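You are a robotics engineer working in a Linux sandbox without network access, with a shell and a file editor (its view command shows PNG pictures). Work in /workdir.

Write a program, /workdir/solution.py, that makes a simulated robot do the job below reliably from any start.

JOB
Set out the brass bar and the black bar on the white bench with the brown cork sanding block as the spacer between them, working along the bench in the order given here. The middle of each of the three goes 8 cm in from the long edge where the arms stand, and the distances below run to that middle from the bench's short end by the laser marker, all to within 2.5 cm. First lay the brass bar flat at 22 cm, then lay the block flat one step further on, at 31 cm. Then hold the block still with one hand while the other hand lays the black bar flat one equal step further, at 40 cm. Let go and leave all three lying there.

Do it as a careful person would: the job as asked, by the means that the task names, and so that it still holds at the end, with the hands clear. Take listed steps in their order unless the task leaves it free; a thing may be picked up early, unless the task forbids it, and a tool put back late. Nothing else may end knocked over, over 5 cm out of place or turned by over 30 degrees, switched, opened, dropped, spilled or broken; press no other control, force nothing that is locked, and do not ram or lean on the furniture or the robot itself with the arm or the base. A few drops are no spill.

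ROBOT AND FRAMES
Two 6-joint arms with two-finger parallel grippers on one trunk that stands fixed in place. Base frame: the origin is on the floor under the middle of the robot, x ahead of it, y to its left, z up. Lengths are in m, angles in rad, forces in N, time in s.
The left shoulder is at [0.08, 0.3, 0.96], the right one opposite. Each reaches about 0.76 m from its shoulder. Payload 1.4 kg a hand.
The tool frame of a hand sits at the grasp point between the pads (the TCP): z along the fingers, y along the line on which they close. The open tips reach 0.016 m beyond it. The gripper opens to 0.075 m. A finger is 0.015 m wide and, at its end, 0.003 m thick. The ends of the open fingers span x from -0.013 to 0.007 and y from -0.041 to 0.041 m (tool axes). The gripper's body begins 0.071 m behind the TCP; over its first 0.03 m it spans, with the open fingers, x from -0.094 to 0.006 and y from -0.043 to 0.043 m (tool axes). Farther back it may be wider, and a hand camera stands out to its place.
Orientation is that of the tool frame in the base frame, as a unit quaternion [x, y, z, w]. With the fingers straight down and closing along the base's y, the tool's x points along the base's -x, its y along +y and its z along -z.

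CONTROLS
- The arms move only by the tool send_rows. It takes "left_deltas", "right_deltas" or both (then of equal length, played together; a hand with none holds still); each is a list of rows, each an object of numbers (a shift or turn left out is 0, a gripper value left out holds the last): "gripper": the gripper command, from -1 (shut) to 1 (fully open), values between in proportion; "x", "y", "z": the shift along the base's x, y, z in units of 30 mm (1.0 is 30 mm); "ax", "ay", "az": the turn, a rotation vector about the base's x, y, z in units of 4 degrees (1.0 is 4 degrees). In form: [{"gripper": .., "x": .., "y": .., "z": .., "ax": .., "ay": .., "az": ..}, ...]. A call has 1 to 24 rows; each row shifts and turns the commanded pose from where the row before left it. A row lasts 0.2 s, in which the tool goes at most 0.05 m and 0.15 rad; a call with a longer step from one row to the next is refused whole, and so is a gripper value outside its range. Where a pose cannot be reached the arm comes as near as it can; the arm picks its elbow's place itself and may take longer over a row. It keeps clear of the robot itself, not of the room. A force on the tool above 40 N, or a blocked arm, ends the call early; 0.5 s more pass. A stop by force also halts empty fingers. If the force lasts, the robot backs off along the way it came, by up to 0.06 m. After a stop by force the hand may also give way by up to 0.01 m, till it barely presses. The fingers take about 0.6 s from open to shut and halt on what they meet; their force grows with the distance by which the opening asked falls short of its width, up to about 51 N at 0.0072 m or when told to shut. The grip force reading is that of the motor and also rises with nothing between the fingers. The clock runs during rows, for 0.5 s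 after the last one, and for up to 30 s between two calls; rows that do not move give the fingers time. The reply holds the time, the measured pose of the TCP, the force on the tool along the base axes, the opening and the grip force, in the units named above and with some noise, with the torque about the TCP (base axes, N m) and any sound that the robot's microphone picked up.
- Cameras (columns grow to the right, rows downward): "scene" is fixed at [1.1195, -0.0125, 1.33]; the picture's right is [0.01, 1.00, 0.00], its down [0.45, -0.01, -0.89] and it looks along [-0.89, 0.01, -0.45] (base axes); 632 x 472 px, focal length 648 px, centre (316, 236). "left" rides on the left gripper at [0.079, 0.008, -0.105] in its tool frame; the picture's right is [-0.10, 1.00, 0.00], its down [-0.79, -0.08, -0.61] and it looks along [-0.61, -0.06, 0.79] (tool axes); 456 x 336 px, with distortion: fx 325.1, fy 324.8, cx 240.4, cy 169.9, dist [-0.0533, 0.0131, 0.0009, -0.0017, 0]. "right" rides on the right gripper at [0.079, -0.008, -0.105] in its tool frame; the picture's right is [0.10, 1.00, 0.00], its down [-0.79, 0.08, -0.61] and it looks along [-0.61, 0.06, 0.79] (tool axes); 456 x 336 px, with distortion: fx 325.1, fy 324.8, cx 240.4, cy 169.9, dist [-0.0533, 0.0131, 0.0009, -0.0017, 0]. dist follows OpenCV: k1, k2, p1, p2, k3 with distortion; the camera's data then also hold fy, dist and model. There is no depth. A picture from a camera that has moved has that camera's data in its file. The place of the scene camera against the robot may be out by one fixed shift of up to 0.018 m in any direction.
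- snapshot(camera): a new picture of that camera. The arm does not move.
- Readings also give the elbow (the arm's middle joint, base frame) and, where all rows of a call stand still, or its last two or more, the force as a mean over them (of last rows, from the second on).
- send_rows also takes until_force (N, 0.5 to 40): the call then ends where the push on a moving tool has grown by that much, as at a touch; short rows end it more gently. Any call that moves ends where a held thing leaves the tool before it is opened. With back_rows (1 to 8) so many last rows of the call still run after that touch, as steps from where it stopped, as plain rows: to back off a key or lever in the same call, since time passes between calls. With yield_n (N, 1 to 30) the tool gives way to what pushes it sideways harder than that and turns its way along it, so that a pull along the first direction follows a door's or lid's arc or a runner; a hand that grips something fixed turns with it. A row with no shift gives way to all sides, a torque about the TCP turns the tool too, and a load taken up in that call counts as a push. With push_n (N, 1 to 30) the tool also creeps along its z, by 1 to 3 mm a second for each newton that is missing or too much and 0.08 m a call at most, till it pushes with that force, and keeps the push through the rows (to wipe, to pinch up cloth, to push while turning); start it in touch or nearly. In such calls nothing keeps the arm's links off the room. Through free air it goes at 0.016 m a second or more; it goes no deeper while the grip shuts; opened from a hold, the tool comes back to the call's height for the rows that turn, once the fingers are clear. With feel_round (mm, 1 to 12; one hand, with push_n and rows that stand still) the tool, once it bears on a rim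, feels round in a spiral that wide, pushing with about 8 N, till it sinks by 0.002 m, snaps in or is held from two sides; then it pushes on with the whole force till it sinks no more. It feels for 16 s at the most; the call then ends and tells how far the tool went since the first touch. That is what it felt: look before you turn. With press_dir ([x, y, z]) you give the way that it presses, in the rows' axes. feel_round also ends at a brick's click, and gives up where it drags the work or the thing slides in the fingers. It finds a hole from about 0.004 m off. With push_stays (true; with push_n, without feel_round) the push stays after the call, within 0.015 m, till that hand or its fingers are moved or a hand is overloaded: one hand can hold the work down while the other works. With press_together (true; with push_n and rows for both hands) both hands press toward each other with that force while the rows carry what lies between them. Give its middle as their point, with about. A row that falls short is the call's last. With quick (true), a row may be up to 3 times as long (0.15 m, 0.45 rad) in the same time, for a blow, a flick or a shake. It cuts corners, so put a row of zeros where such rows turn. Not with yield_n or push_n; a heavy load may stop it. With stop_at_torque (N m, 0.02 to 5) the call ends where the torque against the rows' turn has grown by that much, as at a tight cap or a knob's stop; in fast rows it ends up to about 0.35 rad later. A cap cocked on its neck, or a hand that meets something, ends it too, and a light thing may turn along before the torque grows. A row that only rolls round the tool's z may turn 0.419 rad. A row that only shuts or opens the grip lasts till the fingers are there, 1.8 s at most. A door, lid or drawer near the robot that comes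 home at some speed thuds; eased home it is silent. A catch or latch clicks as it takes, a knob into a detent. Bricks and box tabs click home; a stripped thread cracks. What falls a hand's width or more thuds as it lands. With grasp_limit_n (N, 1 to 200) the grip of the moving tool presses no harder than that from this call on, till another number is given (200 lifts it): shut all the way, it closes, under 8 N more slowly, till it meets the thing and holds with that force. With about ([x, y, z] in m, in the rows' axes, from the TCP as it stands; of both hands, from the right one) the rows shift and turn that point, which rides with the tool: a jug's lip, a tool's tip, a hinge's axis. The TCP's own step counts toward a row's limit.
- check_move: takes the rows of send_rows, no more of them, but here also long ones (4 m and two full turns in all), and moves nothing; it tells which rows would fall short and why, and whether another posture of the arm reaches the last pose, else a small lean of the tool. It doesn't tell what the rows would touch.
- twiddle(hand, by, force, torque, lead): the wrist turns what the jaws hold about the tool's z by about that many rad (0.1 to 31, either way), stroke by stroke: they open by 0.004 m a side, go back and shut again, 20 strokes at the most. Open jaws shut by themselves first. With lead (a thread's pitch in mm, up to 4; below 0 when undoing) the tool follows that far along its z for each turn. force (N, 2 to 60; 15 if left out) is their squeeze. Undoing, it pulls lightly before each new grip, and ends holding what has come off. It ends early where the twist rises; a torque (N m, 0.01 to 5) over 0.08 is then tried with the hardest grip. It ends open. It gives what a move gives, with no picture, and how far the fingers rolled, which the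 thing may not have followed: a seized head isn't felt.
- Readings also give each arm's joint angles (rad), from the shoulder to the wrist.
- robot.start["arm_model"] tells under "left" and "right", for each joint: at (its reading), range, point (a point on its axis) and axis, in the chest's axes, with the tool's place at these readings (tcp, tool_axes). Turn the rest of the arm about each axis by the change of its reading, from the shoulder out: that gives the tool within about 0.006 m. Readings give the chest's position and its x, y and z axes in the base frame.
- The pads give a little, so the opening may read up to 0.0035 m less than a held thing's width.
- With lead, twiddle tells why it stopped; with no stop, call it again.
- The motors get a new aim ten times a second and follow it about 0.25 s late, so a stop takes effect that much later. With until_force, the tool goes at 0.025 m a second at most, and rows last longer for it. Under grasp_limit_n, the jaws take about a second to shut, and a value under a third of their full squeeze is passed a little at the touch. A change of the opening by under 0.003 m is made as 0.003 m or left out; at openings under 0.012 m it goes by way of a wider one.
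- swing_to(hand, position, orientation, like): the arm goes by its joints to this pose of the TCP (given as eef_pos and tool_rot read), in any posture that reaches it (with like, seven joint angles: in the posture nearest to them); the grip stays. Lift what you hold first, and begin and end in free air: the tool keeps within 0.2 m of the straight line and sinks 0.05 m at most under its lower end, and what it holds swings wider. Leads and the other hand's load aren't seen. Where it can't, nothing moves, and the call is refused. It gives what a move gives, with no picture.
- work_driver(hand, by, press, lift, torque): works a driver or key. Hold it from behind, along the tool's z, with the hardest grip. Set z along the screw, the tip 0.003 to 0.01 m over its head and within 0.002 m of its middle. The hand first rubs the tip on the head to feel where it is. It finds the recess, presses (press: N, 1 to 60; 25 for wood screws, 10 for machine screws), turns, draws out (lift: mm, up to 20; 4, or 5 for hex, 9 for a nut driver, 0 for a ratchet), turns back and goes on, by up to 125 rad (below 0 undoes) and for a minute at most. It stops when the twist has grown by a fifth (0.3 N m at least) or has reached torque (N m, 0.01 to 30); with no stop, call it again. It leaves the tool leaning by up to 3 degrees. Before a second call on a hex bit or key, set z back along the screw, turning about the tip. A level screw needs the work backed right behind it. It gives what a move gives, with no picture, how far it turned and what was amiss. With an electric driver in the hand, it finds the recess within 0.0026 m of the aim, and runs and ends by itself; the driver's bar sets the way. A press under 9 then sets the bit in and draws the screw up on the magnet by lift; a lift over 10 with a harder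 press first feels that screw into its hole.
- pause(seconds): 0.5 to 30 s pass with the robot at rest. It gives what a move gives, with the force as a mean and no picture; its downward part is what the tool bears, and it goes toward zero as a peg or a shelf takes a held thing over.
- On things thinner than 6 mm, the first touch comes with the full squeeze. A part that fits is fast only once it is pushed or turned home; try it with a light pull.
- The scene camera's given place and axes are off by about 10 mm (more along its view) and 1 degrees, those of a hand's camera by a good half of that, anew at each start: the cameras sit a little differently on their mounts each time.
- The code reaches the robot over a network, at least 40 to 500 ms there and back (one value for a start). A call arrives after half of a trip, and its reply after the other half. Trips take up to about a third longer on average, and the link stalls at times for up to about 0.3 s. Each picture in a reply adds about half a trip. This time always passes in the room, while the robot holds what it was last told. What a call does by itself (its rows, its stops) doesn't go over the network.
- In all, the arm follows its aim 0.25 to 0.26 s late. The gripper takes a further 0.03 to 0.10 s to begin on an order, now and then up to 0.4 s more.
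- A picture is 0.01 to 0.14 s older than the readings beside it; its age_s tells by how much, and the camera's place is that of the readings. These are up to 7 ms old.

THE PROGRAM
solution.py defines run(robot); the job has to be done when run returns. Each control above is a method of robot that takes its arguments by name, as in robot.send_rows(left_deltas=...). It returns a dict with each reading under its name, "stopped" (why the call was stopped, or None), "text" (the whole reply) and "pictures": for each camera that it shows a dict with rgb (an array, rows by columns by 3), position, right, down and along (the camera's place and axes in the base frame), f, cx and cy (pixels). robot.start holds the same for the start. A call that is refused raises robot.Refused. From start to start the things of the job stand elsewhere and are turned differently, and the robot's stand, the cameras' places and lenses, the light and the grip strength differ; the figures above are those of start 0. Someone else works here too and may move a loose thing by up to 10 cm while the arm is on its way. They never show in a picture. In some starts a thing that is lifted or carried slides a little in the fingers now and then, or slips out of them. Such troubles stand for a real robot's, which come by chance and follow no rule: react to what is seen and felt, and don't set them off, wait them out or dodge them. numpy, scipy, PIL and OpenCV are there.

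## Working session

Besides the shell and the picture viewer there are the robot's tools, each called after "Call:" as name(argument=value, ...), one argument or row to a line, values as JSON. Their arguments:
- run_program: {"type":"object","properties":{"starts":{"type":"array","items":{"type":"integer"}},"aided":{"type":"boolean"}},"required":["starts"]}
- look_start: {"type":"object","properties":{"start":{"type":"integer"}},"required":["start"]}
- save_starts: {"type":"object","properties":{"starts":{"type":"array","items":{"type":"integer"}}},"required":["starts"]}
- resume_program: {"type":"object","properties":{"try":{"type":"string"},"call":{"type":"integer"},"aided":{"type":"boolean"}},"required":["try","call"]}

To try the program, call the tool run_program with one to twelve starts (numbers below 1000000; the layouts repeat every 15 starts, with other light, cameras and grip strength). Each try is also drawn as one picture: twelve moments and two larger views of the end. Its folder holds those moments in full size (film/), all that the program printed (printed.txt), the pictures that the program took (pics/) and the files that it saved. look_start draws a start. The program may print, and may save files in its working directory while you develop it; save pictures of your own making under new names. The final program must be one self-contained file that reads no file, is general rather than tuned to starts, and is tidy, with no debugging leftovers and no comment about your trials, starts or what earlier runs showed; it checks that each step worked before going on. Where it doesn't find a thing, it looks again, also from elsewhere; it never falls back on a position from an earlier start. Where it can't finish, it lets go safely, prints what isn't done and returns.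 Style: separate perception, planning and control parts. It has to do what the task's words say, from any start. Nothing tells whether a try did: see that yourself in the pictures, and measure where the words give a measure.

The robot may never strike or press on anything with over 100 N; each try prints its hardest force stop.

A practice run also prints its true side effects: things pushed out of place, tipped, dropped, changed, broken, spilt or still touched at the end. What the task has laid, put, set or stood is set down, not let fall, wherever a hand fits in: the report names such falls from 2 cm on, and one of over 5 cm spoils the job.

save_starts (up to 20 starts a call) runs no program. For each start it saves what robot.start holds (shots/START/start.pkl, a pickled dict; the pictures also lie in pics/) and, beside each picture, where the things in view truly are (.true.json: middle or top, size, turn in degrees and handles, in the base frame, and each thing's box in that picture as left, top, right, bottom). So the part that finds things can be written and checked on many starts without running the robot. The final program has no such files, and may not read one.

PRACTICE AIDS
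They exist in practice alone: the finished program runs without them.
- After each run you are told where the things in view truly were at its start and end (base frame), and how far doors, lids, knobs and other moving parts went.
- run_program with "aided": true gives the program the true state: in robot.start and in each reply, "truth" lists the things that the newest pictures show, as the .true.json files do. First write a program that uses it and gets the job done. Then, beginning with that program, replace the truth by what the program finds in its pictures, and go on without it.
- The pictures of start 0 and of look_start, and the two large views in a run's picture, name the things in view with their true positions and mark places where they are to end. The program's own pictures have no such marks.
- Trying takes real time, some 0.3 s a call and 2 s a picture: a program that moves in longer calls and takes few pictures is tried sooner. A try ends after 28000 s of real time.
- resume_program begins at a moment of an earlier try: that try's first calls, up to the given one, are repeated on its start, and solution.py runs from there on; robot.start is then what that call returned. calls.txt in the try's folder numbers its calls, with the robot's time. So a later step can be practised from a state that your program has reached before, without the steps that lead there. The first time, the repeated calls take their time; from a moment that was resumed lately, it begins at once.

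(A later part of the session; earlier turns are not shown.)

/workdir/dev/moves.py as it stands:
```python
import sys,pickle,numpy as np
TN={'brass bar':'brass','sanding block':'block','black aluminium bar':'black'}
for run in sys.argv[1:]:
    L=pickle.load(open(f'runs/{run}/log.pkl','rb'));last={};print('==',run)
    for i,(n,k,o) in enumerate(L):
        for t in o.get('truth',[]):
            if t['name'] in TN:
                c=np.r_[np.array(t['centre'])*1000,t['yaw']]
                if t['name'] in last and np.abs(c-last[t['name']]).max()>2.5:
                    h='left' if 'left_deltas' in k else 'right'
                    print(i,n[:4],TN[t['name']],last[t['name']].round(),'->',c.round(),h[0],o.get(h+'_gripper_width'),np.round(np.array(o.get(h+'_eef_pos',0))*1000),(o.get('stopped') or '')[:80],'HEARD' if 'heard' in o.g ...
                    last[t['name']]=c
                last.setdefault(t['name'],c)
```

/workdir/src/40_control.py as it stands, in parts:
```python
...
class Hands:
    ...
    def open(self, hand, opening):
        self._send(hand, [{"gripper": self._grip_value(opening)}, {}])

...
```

```bash
cd /workdir; cat src/50_job.py; cat dev/harness.py
```

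```text
# ======================================================================== the job

ORDER = (BRASS, BLOCK, BLACK)
GOOD_ENOUGH = 0.013
STILL_IN_PLACE = TOLERANCE - 0.008
VIEW_LEAN = 20 * DEG
WAITING_OFFSET = 0.08
SWAY_FROM_HOLDER = 12 * DEG
BEYOND_TO_PICK, BEYOND_TO_LAY = 0.018, 0.009
MOST_SETBACKS = 16
MOST_SEARCHES = 3


class Impasse(Exception):
    """The job can't be finished."""


def hands_for(name):
    """Both hands, the thing's own first."""
    return sorted(HANDS, key=lambda hand: hand != OWN_HAND[name])


def has_moved(before, after, shift, angle):
    return np.linalg.norm(after[:2] - before[:2]) > shift or abs(half_turn(after[2] - before[2])) > angle


class Job:
    """The steps of the job; each one checks its result and raises Setback if that is amiss."""

    def __init__(self, robot):
        self.world = World(robot.start)
        self.plan = Planner(self.world)
        self.hands = Hands(robot, self.world)
        self.in_hand = {}
        self.laid = []
        self.surveyed = False
        self.vain_searches = 0

    def say(self, text):
        print(f"[{self.hands.reading['time_s']:5.1f} s] {text}")

    def where(self, name):
        from_edge, from_end = self.world.distances(self.world.place(name))
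        return f"{100 * from_end:.1f} cm from the end and {100 * from_edge:.1f} cm from the edge"

    # ---- looking

    def look_from(self, hand, pose):
        if pose is None:
            return {}
        self.hands.travel(hand, pose, opening=FULL_OPENING)
        return self.hands.look(hand)

    def rest(self, hand):
        pose = self.plan.rest_pose(hand)
        if np.linalg.norm(self.hands.pose(hand).p - pose.p) > 0.03:
            self.hands.travel(hand, pose)

    def survey(self):
        """Find the bench's corner, and learn each arm's errors, from views that have to agree."""
        world, plan = self.world, self.plan
        self.hands.look("left")
        for shift in (0.0, -0.06, 0.08, -0.12):
            world.forget_bench()
            for from_edge, from_end, yaw in ((-0.03, 0.01, 0), (-0.04, 0.13, 25), (-0.01, 0.07, -15), (-0.02, 0.27, -10)):
                self.look_from("left", plan.overview_pose("left", from_edge, from_end + shift, yaw * DEG))
                if world.edges_seen[SHORT_END]:
                    shift = 0.0
            if min(world.edges_seen.values()) >= 2:
                break
        else:
            raise Impasse("the bench's corner wasn't found")
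        self.rest("left")
        for from_edge, from_end, yaw in ((-0.04, 0.55, 0), (-0.03, 0.43, 25)):
            self.look_from("right", plan.overview_pose("right", from_edge, from_end, yaw * DEG))
        self.rest("right")
        self.surveyed = True

    def make_way_for(self, hand):
        for other in HANDS:
            if other != hand and other not in self.in_hand:
                self.rest(other)

    def look_at(self, name, hand, lean, place=None):
        """Bring the hand's camera to the thing, following it if it has moved; True once it is seen whole."""
        self.make_way_for(hand)
        place = self.world.place(name) if place is None else place
        for _ in range(3):
            seen = self.look_from(hand, self.plan.view_pose(hand, name, place, lean))
            if name in seen and has_moved(place, self.world.place(name), 0.02, 15 * DEG):
                place = self.world.place(name)
            elif seen.get(name):
                return True
            else:
                self.plan.vary()
                if name not in seen:
                    break
        return False

    def find(self, name, hand, lean):
        """See the thing from close by: where it is thought to be, else wherever it shows."""
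        world = self.world
        if name in world.known and self.look_at(name, hand, lean):
            return
        self.say(f"looking for the {name}")
        for searcher, pose in self.search_views(name):
            if pose is None:
                self.rest(hand)
                seen = self.hands.look("scene")
            else:
                self.make_way_for(searcher)
                seen = self.look_from(searcher, pose)
            if name in seen or name in world.hints:
                place = world.place(name) if name in seen else world.hints[name]
                if self.look_at(name, hand, lean, place):
                    return
        self.vain_searches += 1
        raise (Setback if self.vain_searches < MOST_SEARCHES else Impasse)(f"the {name} wasn't found")

    def search_views(self, name):
        """(hand, pose) for views all along the bench, those near the thing's last place first."""
        yield None, None
        stops = [("left", 0.06), ("left", 0.15), ("left", 0.24), ("left", 0.33),
                 ("right", 0.42), ("right", 0.51), ("right", 0.60), ("right", 0.69)]
        last = self.world.distances(self.world.place(name))[1] if name in self.world.known else FROM_END[name]
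        for from_edge in (0.02, 0.10, -0.05):
            for hand, from_end in sorted(stops, key=lambda stop: abs(stop[1] - last)):
                pose = self.plan.overview_pose(hand, from_edge, from_end, height=0.13)
                if pose is not None:
                    yield hand, pose

    # ---- handling

    def take(self, name, grasp):
        """From a view of the thing, close the fingers on it; returns the grasp as it turned out."""
        hands, plan, hand = self.hands, self.plan, grasp.hand
        planned = self.world.place(name)
        hands.move(hand, withdrawn(plan.hover_pose(name, grasp, planned), 0.01), step=0.03)
        seen = hands.look(hand)
        place = self.world.place(name)
        if name not in seen or has_moved(planned, place, 0.015, 8 * DEG):
            raise Setback(f"the {name} is no longer under the hand")
        place[2] = planned[2] + half_turn(place[2] - planned[2])
        hover, pick = plan.hover_pose(name, grasp, place), plan.grasp_pose(grasp, place)
        hands.move(hand, hover, step=0.01, opening=grasp.opening)
        hands.settle(hand, hover, across=0.0012 if name == BLOCK else 0.0025, otherwise=0.006)
        left_over = hands.lower(hand, pick, beyond=0.0 if name == BLOCK else BEYOND_TO_PICK)
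        if left_over > 0.008:
            raise Setback(f"the fingers met something {1000 * left_over:.0f} mm above the grip on the {name}")
        hands.ease(hand)
        self.in_hand[hand] = name
        hands.shut(hand)
        if not hands.grips(hand, name):
            raise Setback(f"the fingers closed to {1000 * hands.opening(hand):.0f} mm and missed the {name}")
        tool = hands.pose(hand).p
        return grasp._replace(along=(tool - [*place[:2], 0.0]) @ lengthways(grasp, place), height=tool[2] - self.world.z)

    def carry(self, name, hand, path):
        """Follow the path with the thing in the hand, checking the grip after each leg."""
        self.world.held.add(name)
        for pose in path:
            self.hands.move_level(hand, pose, step=0.02)
            if not self.hands.grips(hand, name):
                raise Setback(f"the {name} slipped in the fingers")

    def set_down(self, name, hand, pose):
        """Bring the held thing just over its place, lower it until the bench bears it, and let go."""
        self.hands.move(hand, raised(pose, 0.01), step=0.01)
        if not self.hands.grips(hand, name):
            raise Setback(f"the {name} slipped in the fingers")
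        self.hands.lower(hand, pose, beyond=BEYOND_TO_LAY)
        self.release(hand)

    def release(self, hand):
        name = self.in_hand[hand]
        self.hands.ease(hand)
        self.hands.open(hand, max(RELEASE_OPENING[name], self.hands.opening(hand) + 0.012))
        del self.in_hand[hand]
        tool = self.hands.pose(hand)
        if name in self.world.held:
            across = tool.R[:, 1]
            self.world.let_go(name, np.r_[tool.p[:2], np.arctan2(-across[0], across[1])])
        self.hands.move_level(hand, withdrawn(tool, SIZE[name][2] + 0.016), step=0.015)

    def pick_up(self, name, target, hands):
        """Find the thing and grip it so that it can be laid at the target; returns the grasp."""
        grasp = self.plan.grasp(name, target, hands)
        hand = grasp.hand if grasp else hands[0]
        self.find(name, hand, grasp.lean if grasp else VIEW_LEAN)
        self.hands.look("scene")
        grasp = self.plan.grasp(name, target, [hand])
        if grasp is None or self.plan.in_the_way(name, target):
            raise Setback(f"no clear way to take the {name} where it goes")
        return self.take(name, grasp)

    def transfer(self, name, target):
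        """Pick the thing up and lay it at the target; returns the hand that did so."""
        grasp = self.pick_up(name, target, hands_for(name))
        lay = self.plan.laying_pose(grasp, target)
        self.carry(name, grasp.hand, self.plan.carry_path(name, grasp, self.hands.pose(grasp.hand), lay))
        self.set_down(name, grasp.hand, lay)
        self.world.let_go(name, target)
        return grasp.hand

    def park(self, name):
        """Move the thing to a free place from which its own hand can take it to its goal."""
        self.say(f"moving the {name} aside")
        plan, goal = self.plan, self.world.goal(name)
        for place in plan.parking_places(name)[:40]:
            if plan.grasp(name, goal, [OWN_HAND[name]], place) and plan.grasp(name, place, hands_for(name)):
                self.transfer(name, place)
                return
        raise Setback(f"no free place for the {name}")

    def clear_the_way(self, name):
        """Move aside what keeps the fingers from the thing, or the thing from its goal."""
        world, plan, goal = self.world, self.plan, self.world.goal(name)
        if name not in world.known or not plan.grasp(name, world.place(name), hands_for(name)):
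            self.find(name, OWN_HAND[name], VIEW_LEAN)
            if not plan.grasp(name, world.place(name), hands_for(name)) and plan.neighbours(name):
                self.park(plan.neighbours(name)[0])
                raise Setback(f"the {name} had to be freed first")
        for other in plan.in_the_way(name, goal):
            self.park(other)

    def hold_block(self):
        """Grip the laid block with the left hand and press it lightly onto the bench."""
        in_view = self.look_at(BLOCK, "left", VIEW_LEAN) or self.look_at(BLOCK, "left", VIEW_LEAN)
        if not in_view or self.world.miss(BLOCK) > STILL_IN_PLACE:
            raise Setback("the block is no longer where it was laid")
        grasp = self.plan.holding_grasp()
        if grasp is None:
            raise Setback("the block can't be reached to hold it")
        self.take(BLOCK, grasp)
        self.hands.lower("left", self.hands.pose("left"), beyond=0.012)
        if not self.hands.grips("left", BLOCK):
            raise Setback("the hold on the block was lost")
        self.say("holding the block")

    def lay_beside_held_block(self):
        """Bring the black bar near, hold the block with the left hand, and lay the bar with the right."""
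        world, plan, hands = self.world, self.plan, self.hands
        if not plan.grasp(BLACK, world.goal(BLACK), ["right"]) and plan.grasp(BLACK, world.place(BLACK), ["left"]):
            self.park(BLACK)
        grasp = self.pick_up(BLACK, world.goal(BLACK), ["right"])
        waiting = plan.laying_pose(grasp, world.on_bench(FROM_EDGE, FROM_END[BLACK] + WAITING_OFFSET))
        self.carry(BLACK, "right", plan.carry_path(BLACK, grasp, hands.pose("right"), waiting))
        self.hold_block()
        lay = plan.swayed(plan.laying_pose(grasp, world.goal(BLACK)), "right", SWAY_FROM_HOLDER)
        self.carry(BLACK, "right", [raised(lay, 0.016)])
        self.set_down(BLACK, "right", lay)
        world.let_go(BLACK, world.goal(BLACK))
        hands.move("right", withdrawn(waiting, 0.05), step=0.02)
        if not hands.grips("left", BLOCK):
            raise Setback("the block wasn't held throughout")
        self.release("left")
        return "right"

    def lay(self, name):
        """One step of the job, with a look at the result; raises Setback unless the thing lies right."""
        world = self.world
        self.clear_the_way(name)
        hand = self.lay_beside_held_block() if name == BLACK else self.transfer(name, world.goal(name))
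        self.find(name, hand, VIEW_LEAN)
        self.say(f"the {name} lies {self.where(name)}")
        if world.miss(name) > GOOD_ENOUGH:
            raise Setback(f"the {name} is {1000 * world.miss(name):.0f} mm off")
        self.laid.append(name)

    def free_hands(self):
        """Set down whatever a hand still holds, right where it is, and take both hands clear."""
        for hand in ("right", "left"):
            if hand in self.in_hand:
                if self.in_hand[hand] in self.world.held and self.hands.held_width(hand) > 0.002:
                    tool = self.hands.pose(hand)
                    self.hands.lower(hand, raised(tool, self.world.z + TIP_REACH - tool.p[2]), beyond=BEYOND_TO_LAY)
                self.release(hand)
            self.rest(hand)

    def check_row(self):
        """Look at the row; the first thing that is no longer in place undoes the steps from it on."""
        seen = self.hands.look("scene")
        for index, name in enumerate(list(self.laid)):
            if not seen.get(name) or self.world.miss(name) > GOOD_ENOUGH:
                self.find(name, OWN_HAND[name], VIEW_LEAN)
            if self.world.miss(name) > STILL_IN_PLACE:
                self.say(f"the {name} has been moved to {self.where(name)}")
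                del self.laid[index:]
                return

    def work(self):
        """Take the steps in their order, going back as far as needed after each setback."""
        setbacks = 0
        while setbacks < MOST_SETBACKS:
            try:
                self.free_hands()
                if not self.surveyed:
                    self.survey()
                self.check_row()
                if len(self.laid) == len(ORDER):
                    return
                self.lay(ORDER[len(self.laid)])
            except Setback as setback:
                self.say(setback)
                self.plan.vary()
                setbacks += 1
        raise Impasse("too many setbacks")

    def finish(self):
        """Leave both hands empty and clear, and report on each thing."""
        for _ in range(3):
            try:
                self.free_hands()
                break
            except Setback as setback:
                self.say(setback)
        for name in ORDER:
            self.say(f"done: the {name} lies {self.where(name)}" if name in self.laid else f"NOT DONE: the {name}")


def run(robot):
    job = Job(robot)
    try:
        job.work()
    except (Impasse, robot.Refused) as trouble:
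        job.say(f"giving up: {trouble}")
    job.finish()


# ---------------- dev harness
import pickle as _pk
_run=run
class _Spy:
    def __init__(s,r): s._r=r;s.start=r.start;s.Refused=r.Refused;s.log=[('start',{},dict(r.start))];s.txt=open('trace.txt','w');s.last=r.start
    def __getattr__(s,name):
        def f(**k):
            o=getattr(s._r,name)(**k)
            s.log.append((name,k,{a:(dict((c,dict(p)) for c,p in b.items()) if a=='pictures' else b) for a,b in dict(o).items()}))
            import inspect
            who='/'.join(fr.function for fr in inspect.stack(0)[1:6][::-1] if fr.function not in('_send',))
            if name=='send_rows':
                h='left' if 'left_deltas' in k else 'right';rows=k[h+'_deltas']
                d=np.array([sum(r.get(a,0) for r in rows) for a in 'xyz'])*30
                m=(np.array(o[h+'_eef_pos'])-s.last[h+'_eef_pos'])*1000
                t=_JOB[0].world.tool(o,h)
                print(len(s.log)-1,o['time_s'],who,h,'n',len(rows),'cmd',d.round(1),'got',m.round(1),'true',(t.p*1000).round(1),'lean %.0f'%(np.arccos(-t.R[2,2])/DEG),'F',o[h+'_wrist_force'],'w',o[h+'_gripper_width'],o[h+'_finger_force'],k.get('until_force',''),(o['stopped'] or '')[:90],file=s.txt,flush=True)
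                s.last=o
            else: print(len(s.log)-1,who,k,file=s.txt,flush=True)
            return o
        return f
_JOB=[]
PROBE=False
def run(robot):
    np.set_printoptions(suppress=True)
    spy=_Spy(robot)
    i0=Job.__init__
    def init(self,r):_JOB.append(self);i0(self,r)
    Job.__init__=init
    l0=Hands.look
    TN={'brass bar':BRASS,'sanding block':BLOCK,'black aluminium bar':BLACK}
    def look(self,c):
        seen=l0(self,c);W=self.world
        T={TN[t['name']]:np.r_[t['centre'][:2],half_turn((t['yaw']+(0 if t['name']=='sanding block' else 90))*DEG)] for t in spy.log[-1][2].get('truth',[]) if t['name'] in TN}
        print('      seen',(W.x[W.at['bench']]*[1000,1000,57.3,1000]).round(1),list(W.edges_seen.values()),' | '.join(f"{n[:5]}{int(seen[n])} {(W.place(n)*[1000,1000,57.3]).round()} e{((W.place(n)-T[n])*[1000,1000,57.3]).round() if n in T else ''}" for n in seen),'hints',list(W.hints),file=spy.txt,flush=True)
        return seen
    Hands.look=look
    r0=Job.release
    def release(self,hand):
        if PROBE and hand=='right' and len(self.in_hand)==2:
            for c in ('scene','left','right'):spy.snapshot(camera=c)
            o=robot.check_move(right_deltas=[{'y':0.1,'z':0.01}]*20)
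            print('CHECK',o['text'][:600] if isinstance(o,dict) else o)
        r0(self,hand)
    Job.release=release
    s0=Job.say
    def say(self,t):s0(self,t);print('>>>',t,file=spy.txt,flush=True)
    Job.say=say
    try:_run(spy)
    finally:_pk.dump(spy.log,open('log.pkl','wb'))
```

```bash
cd /workdir; export OMP_NUM_THREADS=1 OPENBLAS_NUM_THREADS=1; for r in 015_start100 015_start101 015_start103; do echo == $r; cat runs/$r/printed.txt; python3 dev/moves.py runs/$r 2>&1 | tail -40; done
```

```text
== 015_start100
[ 53.4 s] the brass bar lies 21.9 cm from the end and 8.2 cm from the edge
[ 86.0 s] the cork block lies 30.8 cm from the end and 7.7 cm from the edge
[123.3 s] holding the block
[144.6 s] the black bar lies 39.9 cm from the end and 8.5 cm from the edge
[154.7 s] done: the brass bar lies 21.8 cm from the end and 8.1 cm from the edge
[154.7 s] done: the cork block lies 30.2 cm from the end and 7.8 cm from the edge
[154.7 s] done: the black bar lies 39.4 cm from the end and 8.5 cm from the edge
Traceback (most recent call last):
  File "/workdir/dev/moves.py", line 4, in <module>
    L=pickle.load(open(f'runs/{run}/log.pkl','rb'));last={};print('==',run)
                  ~~~~^^^^^^^^^^^^^^^^^^^^^^^^^^^^
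FileNotFoundError: [Errno 2] No such file or directory: 'runs/runs/015_start100/log.pkl'
== 015_start101
[ 56.9 s] the brass bar lies 21.8 cm from the end and 8.3 cm from the edge
[ 88.9 s] the cork block lies 30.7 cm from the end and 8.0 cm from the edge
[122.0 s] holding the block
[144.8 s] the black bar lies 39.7 cm from the end and 8.6 cm from the edge
[154.2 s] done: the brass bar lies 21.7 cm from the end and 8.2 cm from the edge
[154.2 s] done: the cork block lies 30.2 cm from the end and 7.7 cm from the edge
[154.2 s] done: the black bar lies 39.5 cm from the end and 8.5 cm from the edge
Traceback (most recent call last):
  File "/workdir/dev/moves.py", line 4, in <module>
    L=pickle.load(open(f'runs/{run}/log.pkl','rb'));last={};print('==',run)
                  ~~~~^^^^^^^^^^^^^^^^^^^^^^^^^^^^
FileNotFoundError: [Errno 2] No such file or directory: 'runs/runs/015_start101/log.pkl'
== 015_start103
[ 23.5 s] moving the cork block aside
[ 80.9 s] the brass bar lies 22.0 cm from the end and 8.2 cm from the edge
[115.4 s] the cork block lies 30.9 cm from the end and 8.0 cm from the edge
[142.4 s] the cork block is no longer under the hand
[161.8 s] the cork block has been moved to 36.7 cm from the end and 5.7 cm from the edge
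[185.2 s] the cork block lies 30.9 cm from the end and 8.0 cm from the edge
[217.8 s] holding the block
[241.2 s] the black bar lies 39.4 cm from the end and 8.4 cm from the edge
[244.7 s] done: the brass bar lies 22.0 cm from the end and 8.3 cm from the edge
[244.7 s] done: the cork block lies 30.9 cm from the end and 8.0 cm from the edge
[244.7 s] done: the black bar lies 39.4 cm from the end and 8.5 cm from the edge
Traceback (most recent call last):
  File "/workdir/dev/moves.py", line 4, in <module>
    L=pickle.load(open(f'runs/{run}/log.pkl','rb'));last={};print('==',run)
                  ~~~~^^^^^^^^^^^^^^^^^^^^^^^^^^^^
FileNotFoundError: [Errno 2] No such file or directory: 'runs/runs/015_start103/log.pkl'
```

```bash
cd /workdir; ls runs/015_start100; cat dev/moves.py; tail -50 runs/015_start100/trace.txt | cut -c1-260
```

```text
calls.txt
film
film.png
log.pkl
pics
printed.txt
solution.py
trace.txt
import sys,pickle,numpy as np
TN={'brass bar':'brass','sanding block':'block','black aluminium bar':'black'}
for run in sys.argv[1:]:
    L=pickle.load(open(f'runs/{run}/log.pkl','rb'));last={};print('==',run)
    for i,(n,k,o) in enumerate(L):
        for t in o.get('truth',[]):
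            if t['name'] in TN:
                c=np.r_[np.array(t['centre'])*1000,t['yaw']]
                if t['name'] in last and np.abs(c-last[t['name']]).max()>2.5:
                    h='left' if 'left_deltas' in k else 'right'
                    print(i,n[:4],TN[t['name']],last[t['name']].round(),'->',c.round(),h[0],o.get(h+'_gripper_width'),np.round(np.array(o.get(h+'_eef_pos',0))*1000),(o.get('stopped') or '')[:80],'HEARD' if 'heard' in o.get('text','') else '')
                    last[t['name']]=c
                last.setdefault(t['name'],c)
      seen [345.7 395.1   0.4 874.6] [12, 10] black1 [ 543. -183.    1.] e[2. 3. 1.] hints []
81 101.0 lay_beside_held_block/pick_up/take/move right n 2 cmd [ 8.3 -4.7 -6.4] got [ 8.2 -7.3 -7.6] true [ 520.5 -186.3  912.9] lean 45 F [-4.3, -1.0, -0.6] w 0.0399 0.1  
82 101.8 pick_up/take/settle/move right n 1 cmd [0.1 2.6 1.2] got [0.5 1.2 0.7] true [ 521.  -185.1  913.6] lean 45 F [-4.7, -1.5, -0.4] w 0.0399 0.0  
83 103.5 pick_up/take/lower/_push right n 5 cmd [ -0.4   1.4 -29.4] got [  3.8   2.  -22. ] true [ 524.8 -183.1  891.5] lean 46 F [-0.6, -0.1, 3.0] w 0.0399 0.1  
84 104.3 take/lower/_press/_push right n 1 cmd [ 0.  0. -5.] got [ 1.2  0.5 -1. ] true [ 526.  -182.6  890.4] lean 47 F [-2.0, 0.3, 4.4] w 0.0399 0.4  
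85 105.3 pick_up/take/ease/_push right n 2 cmd [ 0.   0.  11.4] got [-0.9  0.7  1. ] true [ 525.1 -181.9  891.4] lean 46 F [-2.7, -1.3, -1.4] w 0.0399 0.2  
86 106.5 lay_beside_held_block/pick_up/take/shut right n 2 cmd [0 0 0] got [-1.  -2.2 -0.3] true [ 524.1 -184.1  891.2] lean 46 F [-1.9, -0.5, 0.2] w 0.0118 50.2  
87 107.9 lay_beside_held_block/carry/move_level/move right n 2 cmd [ 3.6 -0.3 22.6] got [ 0.4 -0.7 12.5] true [ 524.5 -184.8  903.8] lean 45 F [2.8, 1.8, -2.0] w 0.0118 49.4  
88 108.7 lay_beside_held_block/carry/move_level/move right n 1 cmd [-0.4  0.7  9.4] got [ 0.8  1.5 13. ] true [ 525.3 -183.3  916.7] lean 46 F [6.2, 2.1, -0.3] w 0.0118 49.9  
89 111.7 lay_beside_held_block/carry/move_level/move right n 12 cmd [-114.7   99.3   -4.3] got [-111.2  100.2    0.3] true [414.  -83.6 917.7] lean 46 F [4.0, 3.3, -1.0] w 0.0118 49.8  
90 114.2 look_at/look_from/travel/move left n 9 cmd [  54.5 -214.4    0.5] got [  49.6 -212.2    1.3] true [356.5  88.8 997.9] lean 20 F [-5.4, 3.4, -2.4] w 0.075 0.0  
91 hold_block/look_at/look_from/look/look {'camera': 'left'}
      seen [345.6 395.    0.4 874.6] [12, 10] brass1 [429. 178.   0.] e[-0.  6.  0.] | cork 1 [426.  87.   0.] e[-0.  5.  0.] hints []
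92 116.6 lay_beside_held_block/hold_block/take/move left n 7 cmd [105.7  -0.7 -56.6] got [107.7  -2.6 -53. ] true [462.6  85.3 944.7] lean 14 F [-11.9, 5.9, -4.1] w 0.075 0.0  
93 lay_beside_held_block/hold_block/take/look/look {'camera': 'left'}
      seen [345.9 395.1   0.4 874.8] [12, 10] brass0 [429. 178.   0.] e[-0.  6.  0.] | cork 0 [426.  87.   0.] e[-0.  5.  0.] hints []
94 118.1 lay_beside_held_block/hold_block/take/move left n 3 cmd [  2.    3.5 -13.9] got [  2.    2.8 -12.1] true [465.7  86.7 933.1] lean 13 F [-0.6, 0.0, 0.3] w 0.075 0.1  
95 119.9 hold_block/take/lower/_push left n 6 cmd [ -0.2   0.8 -33.8] got [  1.4   0.5 -33.1] true [467.2  87.1 900.1] lean 13 F [0.8, -0.9, 0.9] w 0.075 0.0  
96 121.6 lay_beside_held_block/hold_block/take/shut left n 2 cmd [0 0 0] got [-0.1  0.  -0.5] true [467.1  87.1 899.5] lean 13 F [4.7, -2.4, 3.6] w 0.0611 49.6  
97 122.5 lay_beside_held_block/hold_block/lower/_push left n 1 cmd [ 1.4 -0.3 -4.2] got [ 0.1  0.  -0.4] true [467.3  87.1 899.1] lean 13 F [3.5, -0.9, 5.4] w 0.0611 49.3  
98 123.3 hold_block/lower/_press/_push left n 1 cmd [ 0.  0. -5.] got [-0.2 -0.3  0. ] true [467.1  86.8 899.1] lean 13 F [8.1, -4.4, 7.1] w 0.0611 49.9  
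>>> holding the block
99 125.3 lay_beside_held_block/carry/move_level/move right n 7 cmd [-3.3 76.2 -8.1] got [-6.4 71.3 -5.9] true [406.9 -12.2 911.4] lean 46 F [-1.6, -3.6, 0.8] w 0.0118 50.0  
100 126.3 lay/lay_beside_held_block/set_down/move right n 2 cmd [ 3.1  4.9 -8.1] got [ 3.1  7.  -6.8] true [410.   -5.2 904.6] lean 46 F [-2.8, -3.4, -0.3] w 0.0118 50.2  
101 127.5 lay_beside_held_block/set_down/lower/_push right n 3 cmd [  0.   -2.1 -14.3] got [  2.3   1.3 -10.6] true [412.3  -3.8 893.9] lean 47 F [0.3, 1.8, 1.3] w 0.0118 50.4  
102 128.3 set_down/lower/_press/_push right n 1 cmd [ 0.  0. -5.] got [ 2.6  2.2 -0.5] true [414.9  -1.6 893.3] lean 48 F [-0.8, 0.0, 3.8] w 0.0118 50.0  
103 129.4 release/release/ease/_push right n 2 cmd [0.  0.  8.2] got [-0.6 -0.1  0.9] true [414.3  -1.7 894.2] lean 47 F [-1.3, -1.3, -1.6] w 0.0118 49.9  
104 130.6 set_down/release/release/open right n 2 cmd [0 0 0] got [0.5 1.8 1.7] true [414.8   0.1 895.9] lean 48 F [0.1, -0.4, -1.3] w 0.0277 0.0  
105 131.8 release/release/move_level/move right n 3 cmd [-5.9  7.2 24.5] got [-11.2  -0.2  12.8] true [403.6  -0.2 908.8] lean 47 F [1.8, 1.0, -2.6] w 0.0277 0.0  
106 132.6 release/release/move_level/move right n 1 cmd [0.5 0.1 9.1] got [1.2 0.7 8.9] true [404.8   0.5 917.7] lean 48 F [4.6, 3.8, -1.9] w 0.0277 0.1  
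107 134.8 work/lay/lay_beside_held_block/move right n 8 cmd [-19.4 -85.1  22.7] got [-18.2 -78.4  27.2] true [386.7 -78.  945.6] lean 46 F [2.2, 3.6, 0.2] w 0.0277 0.1  
108 135.9 release/release/ease/_push left n 2 cmd [0. 0. 9.] got [0.1 0.3 0.3] true [467.3  87.3 899.3] lean 13 F [-6.5, 2.6, 1.0] w 0.0611 49.9  
109 137.1 lay_beside_held_block/release/release/open left n 2 cmd [0 0 0] got [ 0.1 -0.1  0. ] true [467.4  87.2 899.3] lean 13 F [-5.5, 3.9, -0.3] w 0.075 0.0  
110 138.9 release/release/move_level/move left n 6 cmd [-22.7  -0.2  45.8] got [-22.9   2.9  30.4] true [444.6  90.4 929.9] lean 11 F [0.7, -0.1, -1.5] w 0.075 0.1  
111 139.9 release/release/move_level/move left n 2 cmd [-0.2 -3.3 15.1] got [ 0.5 -5.1 17.8] true [445.1  85.3 947.5] lean 13 F [10.3, -4.6, 2.6] w 0.075 0.1  
112 142.8 make_way_for/rest/travel/move left n 11 cmd [-142.6  215.3   50.9] got [-140.1  213.5   55.9] true [ 302.4  298.1 1004.3] lean 6 F [3.2, -1.1, 1.2] w 0.075 0.0  
113 144.6 look_at/look_from/travel/move right n 6 cmd [11.3 73.9 16.4] got [10.3 68.8 21.6] true [396.6  -9.7 967.6] lean 21 F [-5.3, -4.9, -2.9] w 0.075 0.0  
114 find/look_at/look_from/look/look {'camera': 'right'}
      seen [345.7 395.2   0.4 874.8] [12, 10] black1 [433.  -3.  -1.] e[0. 0. 0.] | cork 0 [426.  87.   0.] e[-1. -1.  0.] hints []
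>>> the black bar lies 39.9 cm from the end and 8.5 cm from the edge
115 148.3 free_hands/rest/travel/move right n 13 cmd [ -97.7 -288.5   31. ] got [ -96.4 -285.9   27.1] true [ 301.3 -297.5  995.9] lean 4 F [0.0, 0.9, 0.0] w 0.075 0.1  
116 run/work/check_row/look/look {'camera': 'scene'}
      seen [345.7 395.3   0.4 874.7] [13, 11] brass1 [428. 178.   0.] e[-1.  6.  0.] | black1 [433.   2.  -1.] e[-0.  5.  0.] hints ['cork block']
117 151.6 look_at/look_from/travel/move left n 9 cmd [  55.2 -212.7   -6. ] got [  50.1 -211.    -3.3] true [356.1  88.7 999.9] lean 20 F [-3.6, 4.2, -2.0] w 0.075 0.0  
118 find/look_at/look_from/look/look {'camera': 'left'}
      seen [345.6 395.2   0.4 874.7] [13, 11] brass1 [428. 178.   0.] e[-1.  6.  0.] | cork 1 [425.  93.  -0.] e[-2.  5. -0.] | black1 [433.   2.  -1.] e[-0.  5.  0.] hints []
119 154.7 free_hands/rest/travel/move left n 9 cmd [-51.  211.5  -1.7] got [-46.7 210.3  -4.6] true [304.3 298.8 996.4] lean 5 F [2.2, -1.1, 1.1] w 0.075 0.1  
>>> done: the brass bar lies 21.8 cm from the end and 8.1 cm from the edge
>>> done: the cork block lies 30.2 cm from the end and 7.8 cm from the edge
>>> done: the black bar lies 39.4 cm from the end and 8.5 cm from the edge
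```

```bash
cd /workdir; export OMP_NUM_THREADS=1 OPENBLAS_NUM_THREADS=1; python3 dev/moves.py 015_start100 015_start101 015_start103 2>&1 | cut -c1-200
```

```text
== 015_start100
31 send brass [516. 292. 878. -90.] -> [516. 293. 890. -90.] l 0.0118 [519. 295. 907.]  
32 send brass [516. 293. 890. -90.] -> [516. 293. 893. -90.] l 0.0118 [519. 295. 910.]  
33 send brass [516. 293. 893. -90.] -> [433. 175. 907. -90.] l 0.0118 [434. 172. 923.]  
34 send brass [433. 175. 907. -90.] -> [428. 174. 902. -90.] l 0.0118 [430. 171. 918.]  
35 send brass [428. 174. 902. -90.] -> [430. 172. 894. -90.] l 0.0118 [431. 170. 909.]  
36 send brass [430. 172. 894. -90.] -> [429. 172. 878. -90.] l 0.0118 [430. 170. 893.]  
57 send block [594. 184. 890.   0.] -> [593. 185. 906.   0.] l 0.0611 [599. 187. 915.]  
58 send block [593. 185. 906.   0.] -> [594. 185. 909.   0.] l 0.0611 [599. 187. 919.]  
59 send block [594. 185. 909.   0.] -> [557. 120. 905.   0.] l 0.0611 [561. 118. 914.]  
60 send block [557. 120. 905.   0.] -> [556. 118. 910.   0.] l 0.0611 [560. 117. 920.]  
61 send block [556. 118. 910.   0.] -> [427.  84. 912.   0.] l 0.0611 [429.  80. 924.]  
62 send block [427.  84. 912.   0.] -> [429.  81. 904.   0.] l 0.0611 [432.  78. 916.]  
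63 send block [429.  81. 904.   0.] -> [428.  81. 894.   0.] l 0.0611 [431.  79. 905.]  
66 send block [428.  81. 894.   0.] -> [426.  82. 890.   0.] l 0.075 [430.  80. 904.]  
87 send black [ 541. -186.  878.  -90.] -> [ 541. -187.  890.  -90.] r 0.0118 [ 527. -187.  904.]  
88 send black [ 541. -187.  890.  -90.] -> [ 542. -186.  903.  -90.] r 0.0118 [ 527. -185.  918.]  
89 send black [ 542. -186.  903.  -90.] -> [432. -88. 903. -91.] r 0.0118 [416. -85. 918.]  
99 send black [432. -88. 903. -91.] -> [426. -15. 897. -91.] r 0.0118 [409. -14. 912.]  
100 send black [426. -15. 897. -91.] -> [429.  -8. 890. -91.] r 0.0118 [412.  -7. 905.]  
101 send black [429.  -8. 890. -91.] -> [431.  -5. 880. -90.] r 0.0118 [415.  -6. 894.]  
109 send block [426.  82. 890.   0.] -> [427.  88. 890.   0.] l 0.075 [470.  82. 899.]  
== 015_start101
32 send brass [531. 296. 878. -90.] -> [525. 299. 886. -90.] l 0.0117 [524. 302. 901.]  
33 send brass [525. 299. 886. -90.] -> [529. 299. 893. -90.] l 0.0117 [528. 300. 908.]  
34 send brass [529. 299. 893. -90.] -> [485. 257. 906. -90.] l 0.0117 [484. 256. 920.]  
35 send brass [485. 257. 906. -90.] -> [480. 255. 899. -90.] l 0.0117 [478. 254. 913.]  
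36 send brass [480. 255. 899. -90.] -> [479. 174. 904. -90.] l 0.0117 [477. 173. 917.]  
37 send brass [479. 174. 904. -90.] -> [481. 173. 892. -90.] l 0.0117 [479. 173. 905.]  
38 send brass [481. 173. 892. -90.] -> [479. 173. 878. -90.] l 0.0117 [476. 173. 891.]  
57 send block [589. 186. 890.   0.] -> [588. 187. 902.   0.] l 0.0611 [593. 191. 908.]  
58 send block [588. 187. 902.   0.] -> [590. 187. 911.   0.] l 0.0611 [594. 190. 917.]  
59 send block [590. 187. 911.   0.] -> [591. 120. 914.   0.] l 0.0611 [595. 121. 919.]  
60 send block [591. 120. 914.   0.] -> [480.  84. 902.   0.] l 0.0611 [484.  84. 907.]  
61 send block [480.  84. 902.   0.] -> [478.  82. 907.   1.] l 0.0611 [481.  82. 913.]  
62 send block [478.  82. 907.   1.] -> [480.  80. 904.   1.] l 0.0611 [483.  81. 909.]  
63 send block [480.  80. 904.   1.] -> [481.  81. 894.   1.] l 0.0611 [485.  81. 900.]  
66 send block [481.  81. 894.   1.] -> [479.  83. 891.   0.] l 0.0611 [482.  83. 897.]  
83 send black [ 533. -214.  878.  -90.] -> [ 533. -215.  888.  -90.] r 0.0117 [ 520. -217.  899.]  
84 send black [ 533. -215.  888.  -90.] -> [ 534. -215.  902.  -90.] r 0.0117 [ 521. -216.  913.]  
85 send black [ 534. -215.  902.  -90.] -> [482. -89. 907. -90.] r 0.0117 [468. -89. 918.]  
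86 send black [482. -89. 907. -90.] -> [480. -90. 900. -91.] r 0.0117 [466. -89. 912.]  
96 send black [480. -90. 900. -91.] -> [477. -13. 890. -91.] r 0.0117 [464. -14. 903.]  
97 send black [477. -13. 890. -91.] -> [480.  -6. 891. -90.] r 0.0117 [468.  -9. 903.]  
98 send black [480.  -6. 891. -90.] -> [482.  -5. 880. -90.] r 0.0117 [470.  -8. 892.]  
107 send block [479.  83. 891.   0.] -> [477.  88. 890.   2.] l 0.075 [500.  94. 920.]  
== 015_start103
29 send block [439. 123. 890.   0.] -> [439. 125. 902.  -1.] l 0.0612 [445. 122. 911.]  
30 send block [439. 125. 902.  -1.] -> [440. 124. 912.   0.] l 0.0612 [444. 120. 922.]  
31 send block [440. 124. 912.   0.] -> [513. 127. 921.   1.] l 0.0612 [519. 125. 930.]  
32 send block [513. 127. 921.   1.] -> [512. 129. 914.   0.] l 0.0612 [518. 126. 923.]  
33 send block [512. 129. 914.   0.] -> [517. 129. 904.   0.] l 0.0612 [522. 127. 913.]  
34 send block [517. 129. 904.   0.] -> [516. 129. 890.   0.] l 0.0612 [522. 127. 899.]  
51 send brass [414. 248. 878. -90.] -> [413. 250. 889. -90.] l 0.0118 [414. 250. 906.]  
52 send brass [413. 250. 889. -90.] -> [414. 249. 900. -90.] l 0.0118 [415. 249. 918.]  
53 send brass [414. 249. 900. -90.] -> [379. 122. 905. -90.] l 0.0118 [379. 117. 922.]  
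54 send brass [379. 122. 905. -90.] -> [379. 121. 899. -90.] l 0.0118 [378. 116. 917.]  
55 send brass [379. 121. 899. -90.] -> [382. 119. 892. -90.] l 0.0118 [381. 113. 909.]  
56 send brass [382. 119. 892. -90.] -> [381. 119. 878. -90.] l 0.0118 [380. 114. 895.]  
77 send block [516. 129. 890.   0.] -> [515. 130. 904.   0.] l 0.0612 [520. 128. 913.]  
78 send block [515. 130. 904.   0.] -> [517. 129. 909.   0.] l 0.0612 [522. 127. 920.]  
79 send block [517. 129. 909.   0.] -> [486.  66. 912.   0.] l 0.0612 [489.  60. 922.]  
80 send block [486.  66. 912.   0.] -> [378.  30. 911.   0.] l 0.0612 [381.  23. 922.]  
81 send block [378.  30. 911.   0.] -> [378.  31. 901.   0.] l 0.0612 [381.  25. 911.]  
82 send block [378.  31. 901.   0.] -> [380.  29. 893.   1.] l 0.0612 [383.  22. 902.]  
86 send block [380.  29. 893.   1.] -> [378.  31. 890.   1.] l 0.075 [381.  25. 901.]  
103 send black [ 407. -142.  878.  -90.] -> [ 404. -144.  890.  -89.] r 0.0118 [ 389. -149.  896.]  
104 send black [ 404. -144.  890.  -89.] -> [ 406. -143.  898.  -89.] r 0.0118 [ 391. -147.  903.]  
105 send black [ 406. -143.  898.  -89.] -> [ 382. -140.  905.  -89.] r 0.0118 [ 367. -145.  910.]  
106 send black [ 382. -140.  905.  -89.] -> [ 378. -141.  900.  -90.] r 0.0118 [ 362. -146.  906.]  
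109 send block [378.  31. 890.   1.] -> [356. -28. 890.   1.] l 0.075 [415.  25. 942.]  
111 send black [ 378. -141.  900.  -90.] -> [ 378. -141.  879.  -90.] r 0.0118 [ 362. -146.  884.]  
112 send black [ 378. -141.  879.  -90.] -> [ 381. -139.  878.  -90.] r 0.0118 [ 366. -144.  883.]  
131 send block [356. -28. 890.   1.] -> [354. -23. 901.   1.] l 0.061 [358. -28. 914.]  
132 send block [354. -23. 901.   1.] -> [357. -26. 910.   1.] l 0.061 [362. -32. 924.]  
133 send block [357. -26. 910.   1.] -> [379.  26. 913.   0.] l 0.061 [384.  22. 926.]  
134 send block [379.  26. 913.   0.] -> [378.  29. 898.   0.] l 0.061 [383.  24. 912.]  
135 send block [378.  29. 898.   0.] -> [378.  29. 890.   0.] l 0.061 [383.  24. 903.]  
154 send black [ 381. -139.  878.  -90.] -> [ 376. -142.  890.  -90.] r 0.0118 [ 363. -148.  897.]  
155 send black [ 376. -142.  890.  -90.] -> [ 380. -140.  898.  -89.] r 0.0118 [ 366. -146.  905.]  
156 send black [ 380. -140.  898.  -89.] -> [ 380. -140.  902.  -89.] r 0.0118 [ 366. -145.  909.]  
166 send black [ 380. -140.  902.  -89.] -> [377. -66. 897. -90.] r 0.0118 [363. -73. 904.]  
167 send black [377. -66. 897. -90.] -> [382. -60. 892. -90.] r 0.0118 [368. -67. 898.]  
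168 send black [382. -60. 892. -90.] -> [380. -59. 880. -90.] r 0.0118 [366. -66. 886.]  
169 send black [380. -59. 880. -90.] -> [383. -56. 880. -90.] r 0.0118 [369. -64. 885.]  
```

View /workdir/runs/015_start100/film.png

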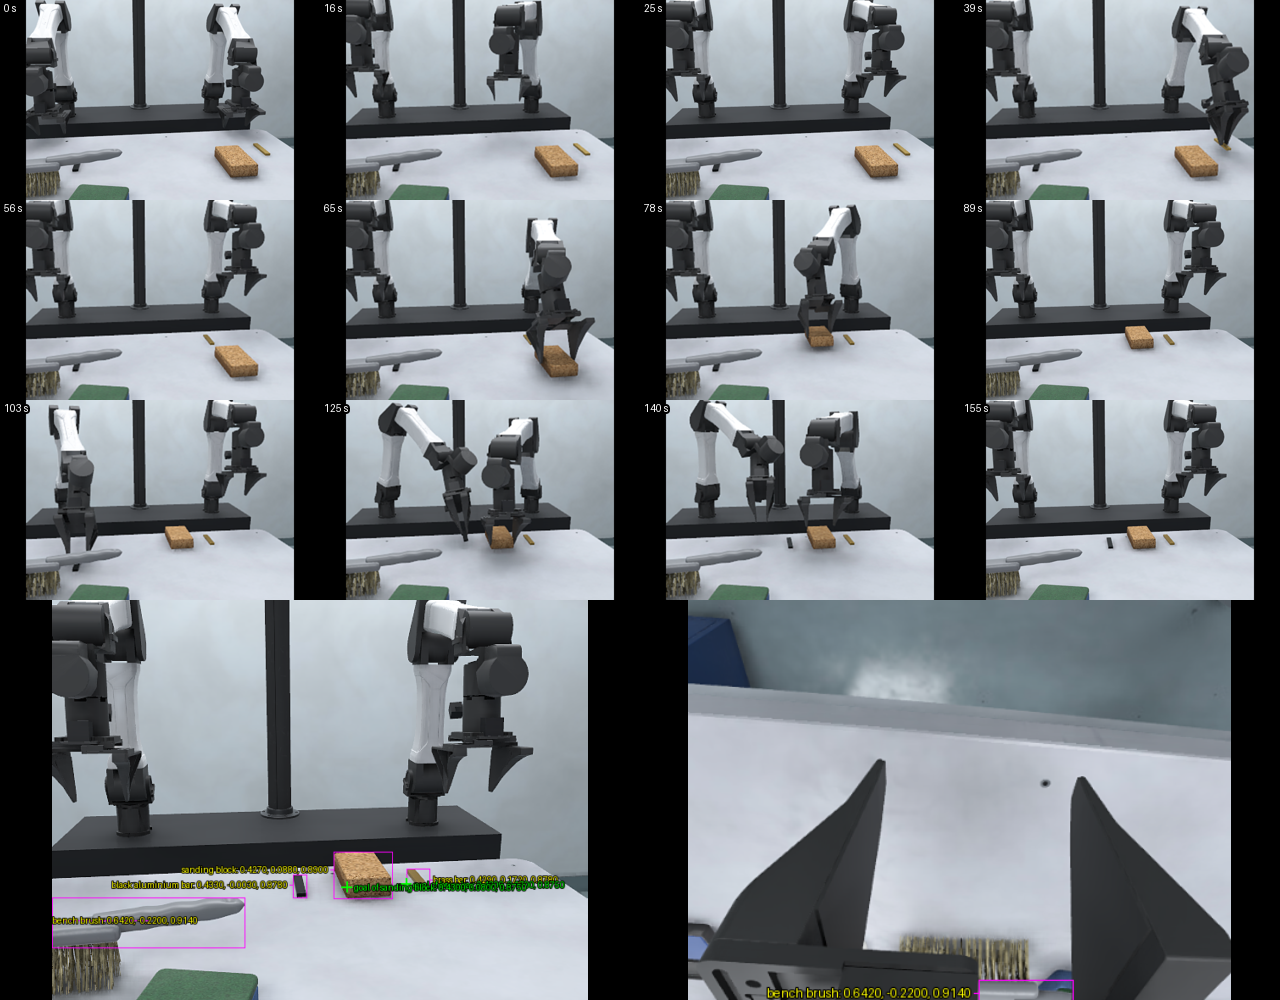

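```bash
cd /workdir; export OMP_NUM_THREADS=1 OPENBLAS_NUM_THREADS=1; cat > dev/t20.py <<'E'
import sys,pickle,numpy as np
run=sys.argv[1];a,b=int(sys.argv[2]),int(sys.argv[3])
L=pickle.load(open(f'runs/{run}/log.pkl','rb'))
for i in range(a,b):
    n,k,o=L[i]
    t=[t for t in o.get('truth',[]) if t['name']=='sanding block']
    print(i,n,list(k)[:1],list(o.get('pictures',{})),t and (np.round(np.array(t[0]['centre'])*1000,1),t[0]['yaw']),o.get('left_eef_pos'),o.get('left_gripper_width'),o.get('left_wrist_force'))
E
python3 dev/t20.py 015_start100 88 116; python3 dev/t20.py 015_start101 86 112
```

```text
88 send_rows ['right_deltas'] [] (array([426.,  82., 890.]), 0.0) [0.3089, 0.2929, 0.9966] 0.075 [2.6, -0.6, 0.8]
89 send_rows ['right_deltas'] [] (array([426.,  82., 890.]), 0.0) [0.3087, 0.2929, 0.9967] 0.075 [3.0, -1.4, 0.5]
90 send_rows ['left_deltas'] [] (array([426.,  82., 890.]), 0.0) [0.3583, 0.0807, 0.998] 0.075 [-5.4, 3.4, -2.4]
91 snapshot ['camera'] ['left'] (array([426.,  82., 890.]), 0.0) None None None
92 send_rows ['left_deltas'] [] (array([426.,  82., 890.]), 0.0) [0.466, 0.0781, 0.945] 0.075 [-11.9, 5.9, -4.1]
93 snapshot ['camera'] ['left'] (array([426.,  82., 890.]), 0.0) None None None
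94 send_rows ['left_deltas'] [] (array([426.,  82., 890.]), 0.0) [0.468, 0.0809, 0.9329] 0.075 [-0.6, 0.0, 0.3]
95 send_rows ['left_deltas'] [] (array([426.,  82., 890.]), 0.0) [0.4694, 0.0814, 0.8998] 0.075 [0.8, -0.9, 0.9]
96 send_rows ['left_deltas'] [] (array([426.,  82., 890.]), 0.0) [0.4693, 0.0814, 0.8993] 0.0611 [4.7, -2.4, 3.6]
97 send_rows ['left_deltas'] [] (array([426.,  82., 890.]), 0.0) [0.4694, 0.0814, 0.8989] 0.0611 [3.5, -0.9, 5.4]
98 send_rows ['left_deltas'] [] (array([426.,  82., 890.]), 0.0) [0.4692, 0.0811, 0.8989] 0.0611 [8.1, -4.4, 7.1]
99 send_rows ['right_deltas'] [] (array([426.,  82., 890.]), 0.0) [0.4693, 0.0813, 0.8988] 0.0611 [4.5, -2.8, 7.8]
100 send_rows ['right_deltas'] [] (array([426.,  82., 890.]), 0.0) [0.4693, 0.0813, 0.8988] 0.0611 [6.0, -3.1, 7.2]
101 send_rows ['right_deltas'] [] (array([426.,  82., 890.]), 0.0) [0.4693, 0.0813, 0.8988] 0.0611 [4.1, -2.5, 7.6]
102 send_rows ['right_deltas'] [] (array([426.,  82., 890.]), 0.0) [0.4693, 0.0813, 0.8988] 0.0611 [5.4, -2.7, 5.9]
103 send_rows ['right_deltas'] [] (array([426.,  82., 890.]), 0.0) [0.4693, 0.0813, 0.8988] 0.0611 [4.1, -2.5, 7.1]
104 send_rows ['right_deltas'] [] (array([426.,  82., 890.]), 0.0) [0.4693, 0.0813, 0.8988] 0.0611 [4.2, -3.1, 6.7]
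105 send_rows ['right_deltas'] [] (array([426.,  82., 890.]), 0.0) [0.4693, 0.0813, 0.8988] 0.0611 [4.5, -2.4, 7.6]
106 send_rows ['right_deltas'] [] (array([426.,  82., 890.]), 0.0) [0.4693, 0.0813, 0.8988] 0.0611 [4.4, -2.7, 6.3]
107 send_rows ['right_deltas'] [] (array([427.,  82., 890.]), 0.0) [0.4694, 0.0813, 0.8988] 0.0611 [4.4, -2.0, 6.7]
108 send_rows ['left_deltas'] [] (array([427.,  82., 890.]), 0.0) [0.4695, 0.0816, 0.8991] 0.0611 [-6.5, 2.6, 1.0]
109 send_rows ['left_deltas'] [] (array([427.,  88., 890.]), 0.0) [0.4696, 0.0815, 0.8991] 0.075 [-5.5, 3.9, -0.3]
110 send_rows ['left_deltas'] [] (array([427.,  88., 890.]), 0.0) [0.4467, 0.0844, 0.9295] 0.075 [0.7, -0.1, -1.5]
111 send_rows ['left_deltas'] [] (array([427.,  88., 890.]), 0.0) [0.4472, 0.0793, 0.9473] 0.075 [10.3, -4.6, 2.6]
112 send_rows ['left_deltas'] [] (array([427.,  88., 890.]), 0.0) [0.3071, 0.2928, 1.0032] 0.075 [3.2, -1.1, 1.2]
113 send_rows ['right_deltas'] [] (array([427.,  88., 890.]), 0.0) [0.3071, 0.2927, 1.0032] 0.075 [1.8, -0.7, 0.9]
114 snapshot ['camera'] ['right'] (array([427.,  88., 890.]), 0.0) None None None
115 send_rows ['right_deltas'] [] (array([427.,  88., 890.]), 0.0) [0.307, 0.2928, 1.0032] 0.075 [2.4, -0.5, 1.1]
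86 send_rows ['right_deltas'] [] (array([479.,  83., 890.]), 0.0) [0.3044, 0.2917, 0.9977] 0.075 [3.3, 0.2, 0.8]
87 send_rows ['left_deltas'] [] (array([479.,  83., 890.]), 0.0) [0.413, 0.0857, 0.9974] 0.075 [-7.1, 5.0, -5.1]
88 snapshot ['camera'] ['left'] (array([479.,  83., 890.]), 0.0) None None None
89 send_rows ['left_deltas'] [] (array([479.,  83., 890.]), 0.0) [0.5164, 0.0789, 0.9428] 0.075 [4.4, -2.8, 2.4]
90 snapshot ['camera'] ['left'] (array([479.,  83., 890.]), 0.0) None None None
91 send_rows ['left_deltas'] [] (array([479.,  83., 890.]), 0.0) [0.5242, 0.0868, 0.9362] 0.075 [4.3, -2.8, 3.3]
92 send_rows ['left_deltas'] [] (array([479.,  83., 890.]), 0.0) [0.5211, 0.0885, 0.8931] 0.075 [3.3, -2.6, 2.4]
93 send_rows ['left_deltas'] [] (array([478.,  85., 890.]), 2.0) [0.5207, 0.0886, 0.8934] 0.0614 [-3.5, 0.7, -0.3]
94 send_rows ['left_deltas'] [] (array([479.,  85., 890.]), 2.0) [0.5213, 0.0887, 0.8929] 0.0614 [2.2, -2.5, 4.6]
95 send_rows ['left_deltas'] [] (array([479.,  85., 890.]), 2.0) [0.5215, 0.0886, 0.8925] 0.0614 [3.6, -2.5, 7.1]
96 send_rows ['right_deltas'] [] (array([479.,  85., 890.]), 2.0) [0.5216, 0.0886, 0.8926] 0.0614 [6.0, -2.9, 7.0]
97 send_rows ['right_deltas'] [] (array([479.,  85., 890.]), 2.0) [0.5217, 0.0885, 0.8926] 0.0614 [5.8, -3.1, 5.9]
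98 send_rows ['right_deltas'] [] (array([479.,  85., 890.]), 2.0) [0.5218, 0.0885, 0.8926] 0.0614 [5.1, -2.5, 7.4]
99 send_rows ['right_deltas'] [] (array([479.,  85., 890.]), 2.0) [0.5218, 0.0885, 0.8926] 0.0614 [5.3, -2.8, 7.4]
100 send_rows ['right_deltas'] [] (array([479.,  85., 890.]), 2.0) [0.5219, 0.0885, 0.8926] 0.0614 [4.4, -3.7, 7.3]
101 send_rows ['right_deltas'] [] (array([479.,  85., 890.]), 2.0) [0.522, 0.0885, 0.8926] 0.0614 [5.4, -2.6, 7.2]
102 send_rows ['right_deltas'] [] (array([479.,  85., 890.]), 2.0) [0.522, 0.0885, 0.8927] 0.0614 [4.2, -2.5, 6.1]
103 send_rows ['right_deltas'] [] (array([480.,  85., 890.]), 2.0) [0.522, 0.0885, 0.8927] 0.0614 [4.4, -2.8, 7.1]
104 send_rows ['right_deltas'] [] (array([480.,  85., 890.]), 2.0) [0.5222, 0.0885, 0.8927] 0.0614 [3.8, -2.6, 7.6]
105 send_rows ['left_deltas'] [] (array([480.,  85., 890.]), 2.0) [0.5222, 0.0887, 0.8932] 0.0614 [-8.3, 3.1, -0.4]
106 send_rows ['left_deltas'] [] (array([480.,  85., 890.]), 2.0) [0.5223, 0.0904, 0.8926] 0.075 [-6.5, 2.7, -0.3]
107 send_rows ['left_deltas'] [] (array([477.,  88., 890.]), 2.0) [0.4995, 0.0945, 0.9195] 0.075 [1.1, 1.6, -2.3]
108 send_rows ['left_deltas'] [] (array([477.,  88., 890.]), 2.0) [0.4985, 0.0889, 0.9397] 0.075 [0.4, -0.3, -1.7]
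109 send_rows ['left_deltas'] [] (array([477.,  88., 890.]), 2.0) [0.4887, 0.0888, 0.9569] 0.075 [4.4, -0.8, -0.5]
110 send_rows ['left_deltas'] [] (array([477.,  88., 890.]), 2.0) [0.3035, 0.2947, 1.0089] 0.075 [4.8, -1.4, 0.9]
111 send_rows ['right_deltas'] [] (array([477.,  88., 890.]), 2.0) [0.3035, 0.2947, 1.0088] 0.075 [2.9, -0.7, 0.5]
```

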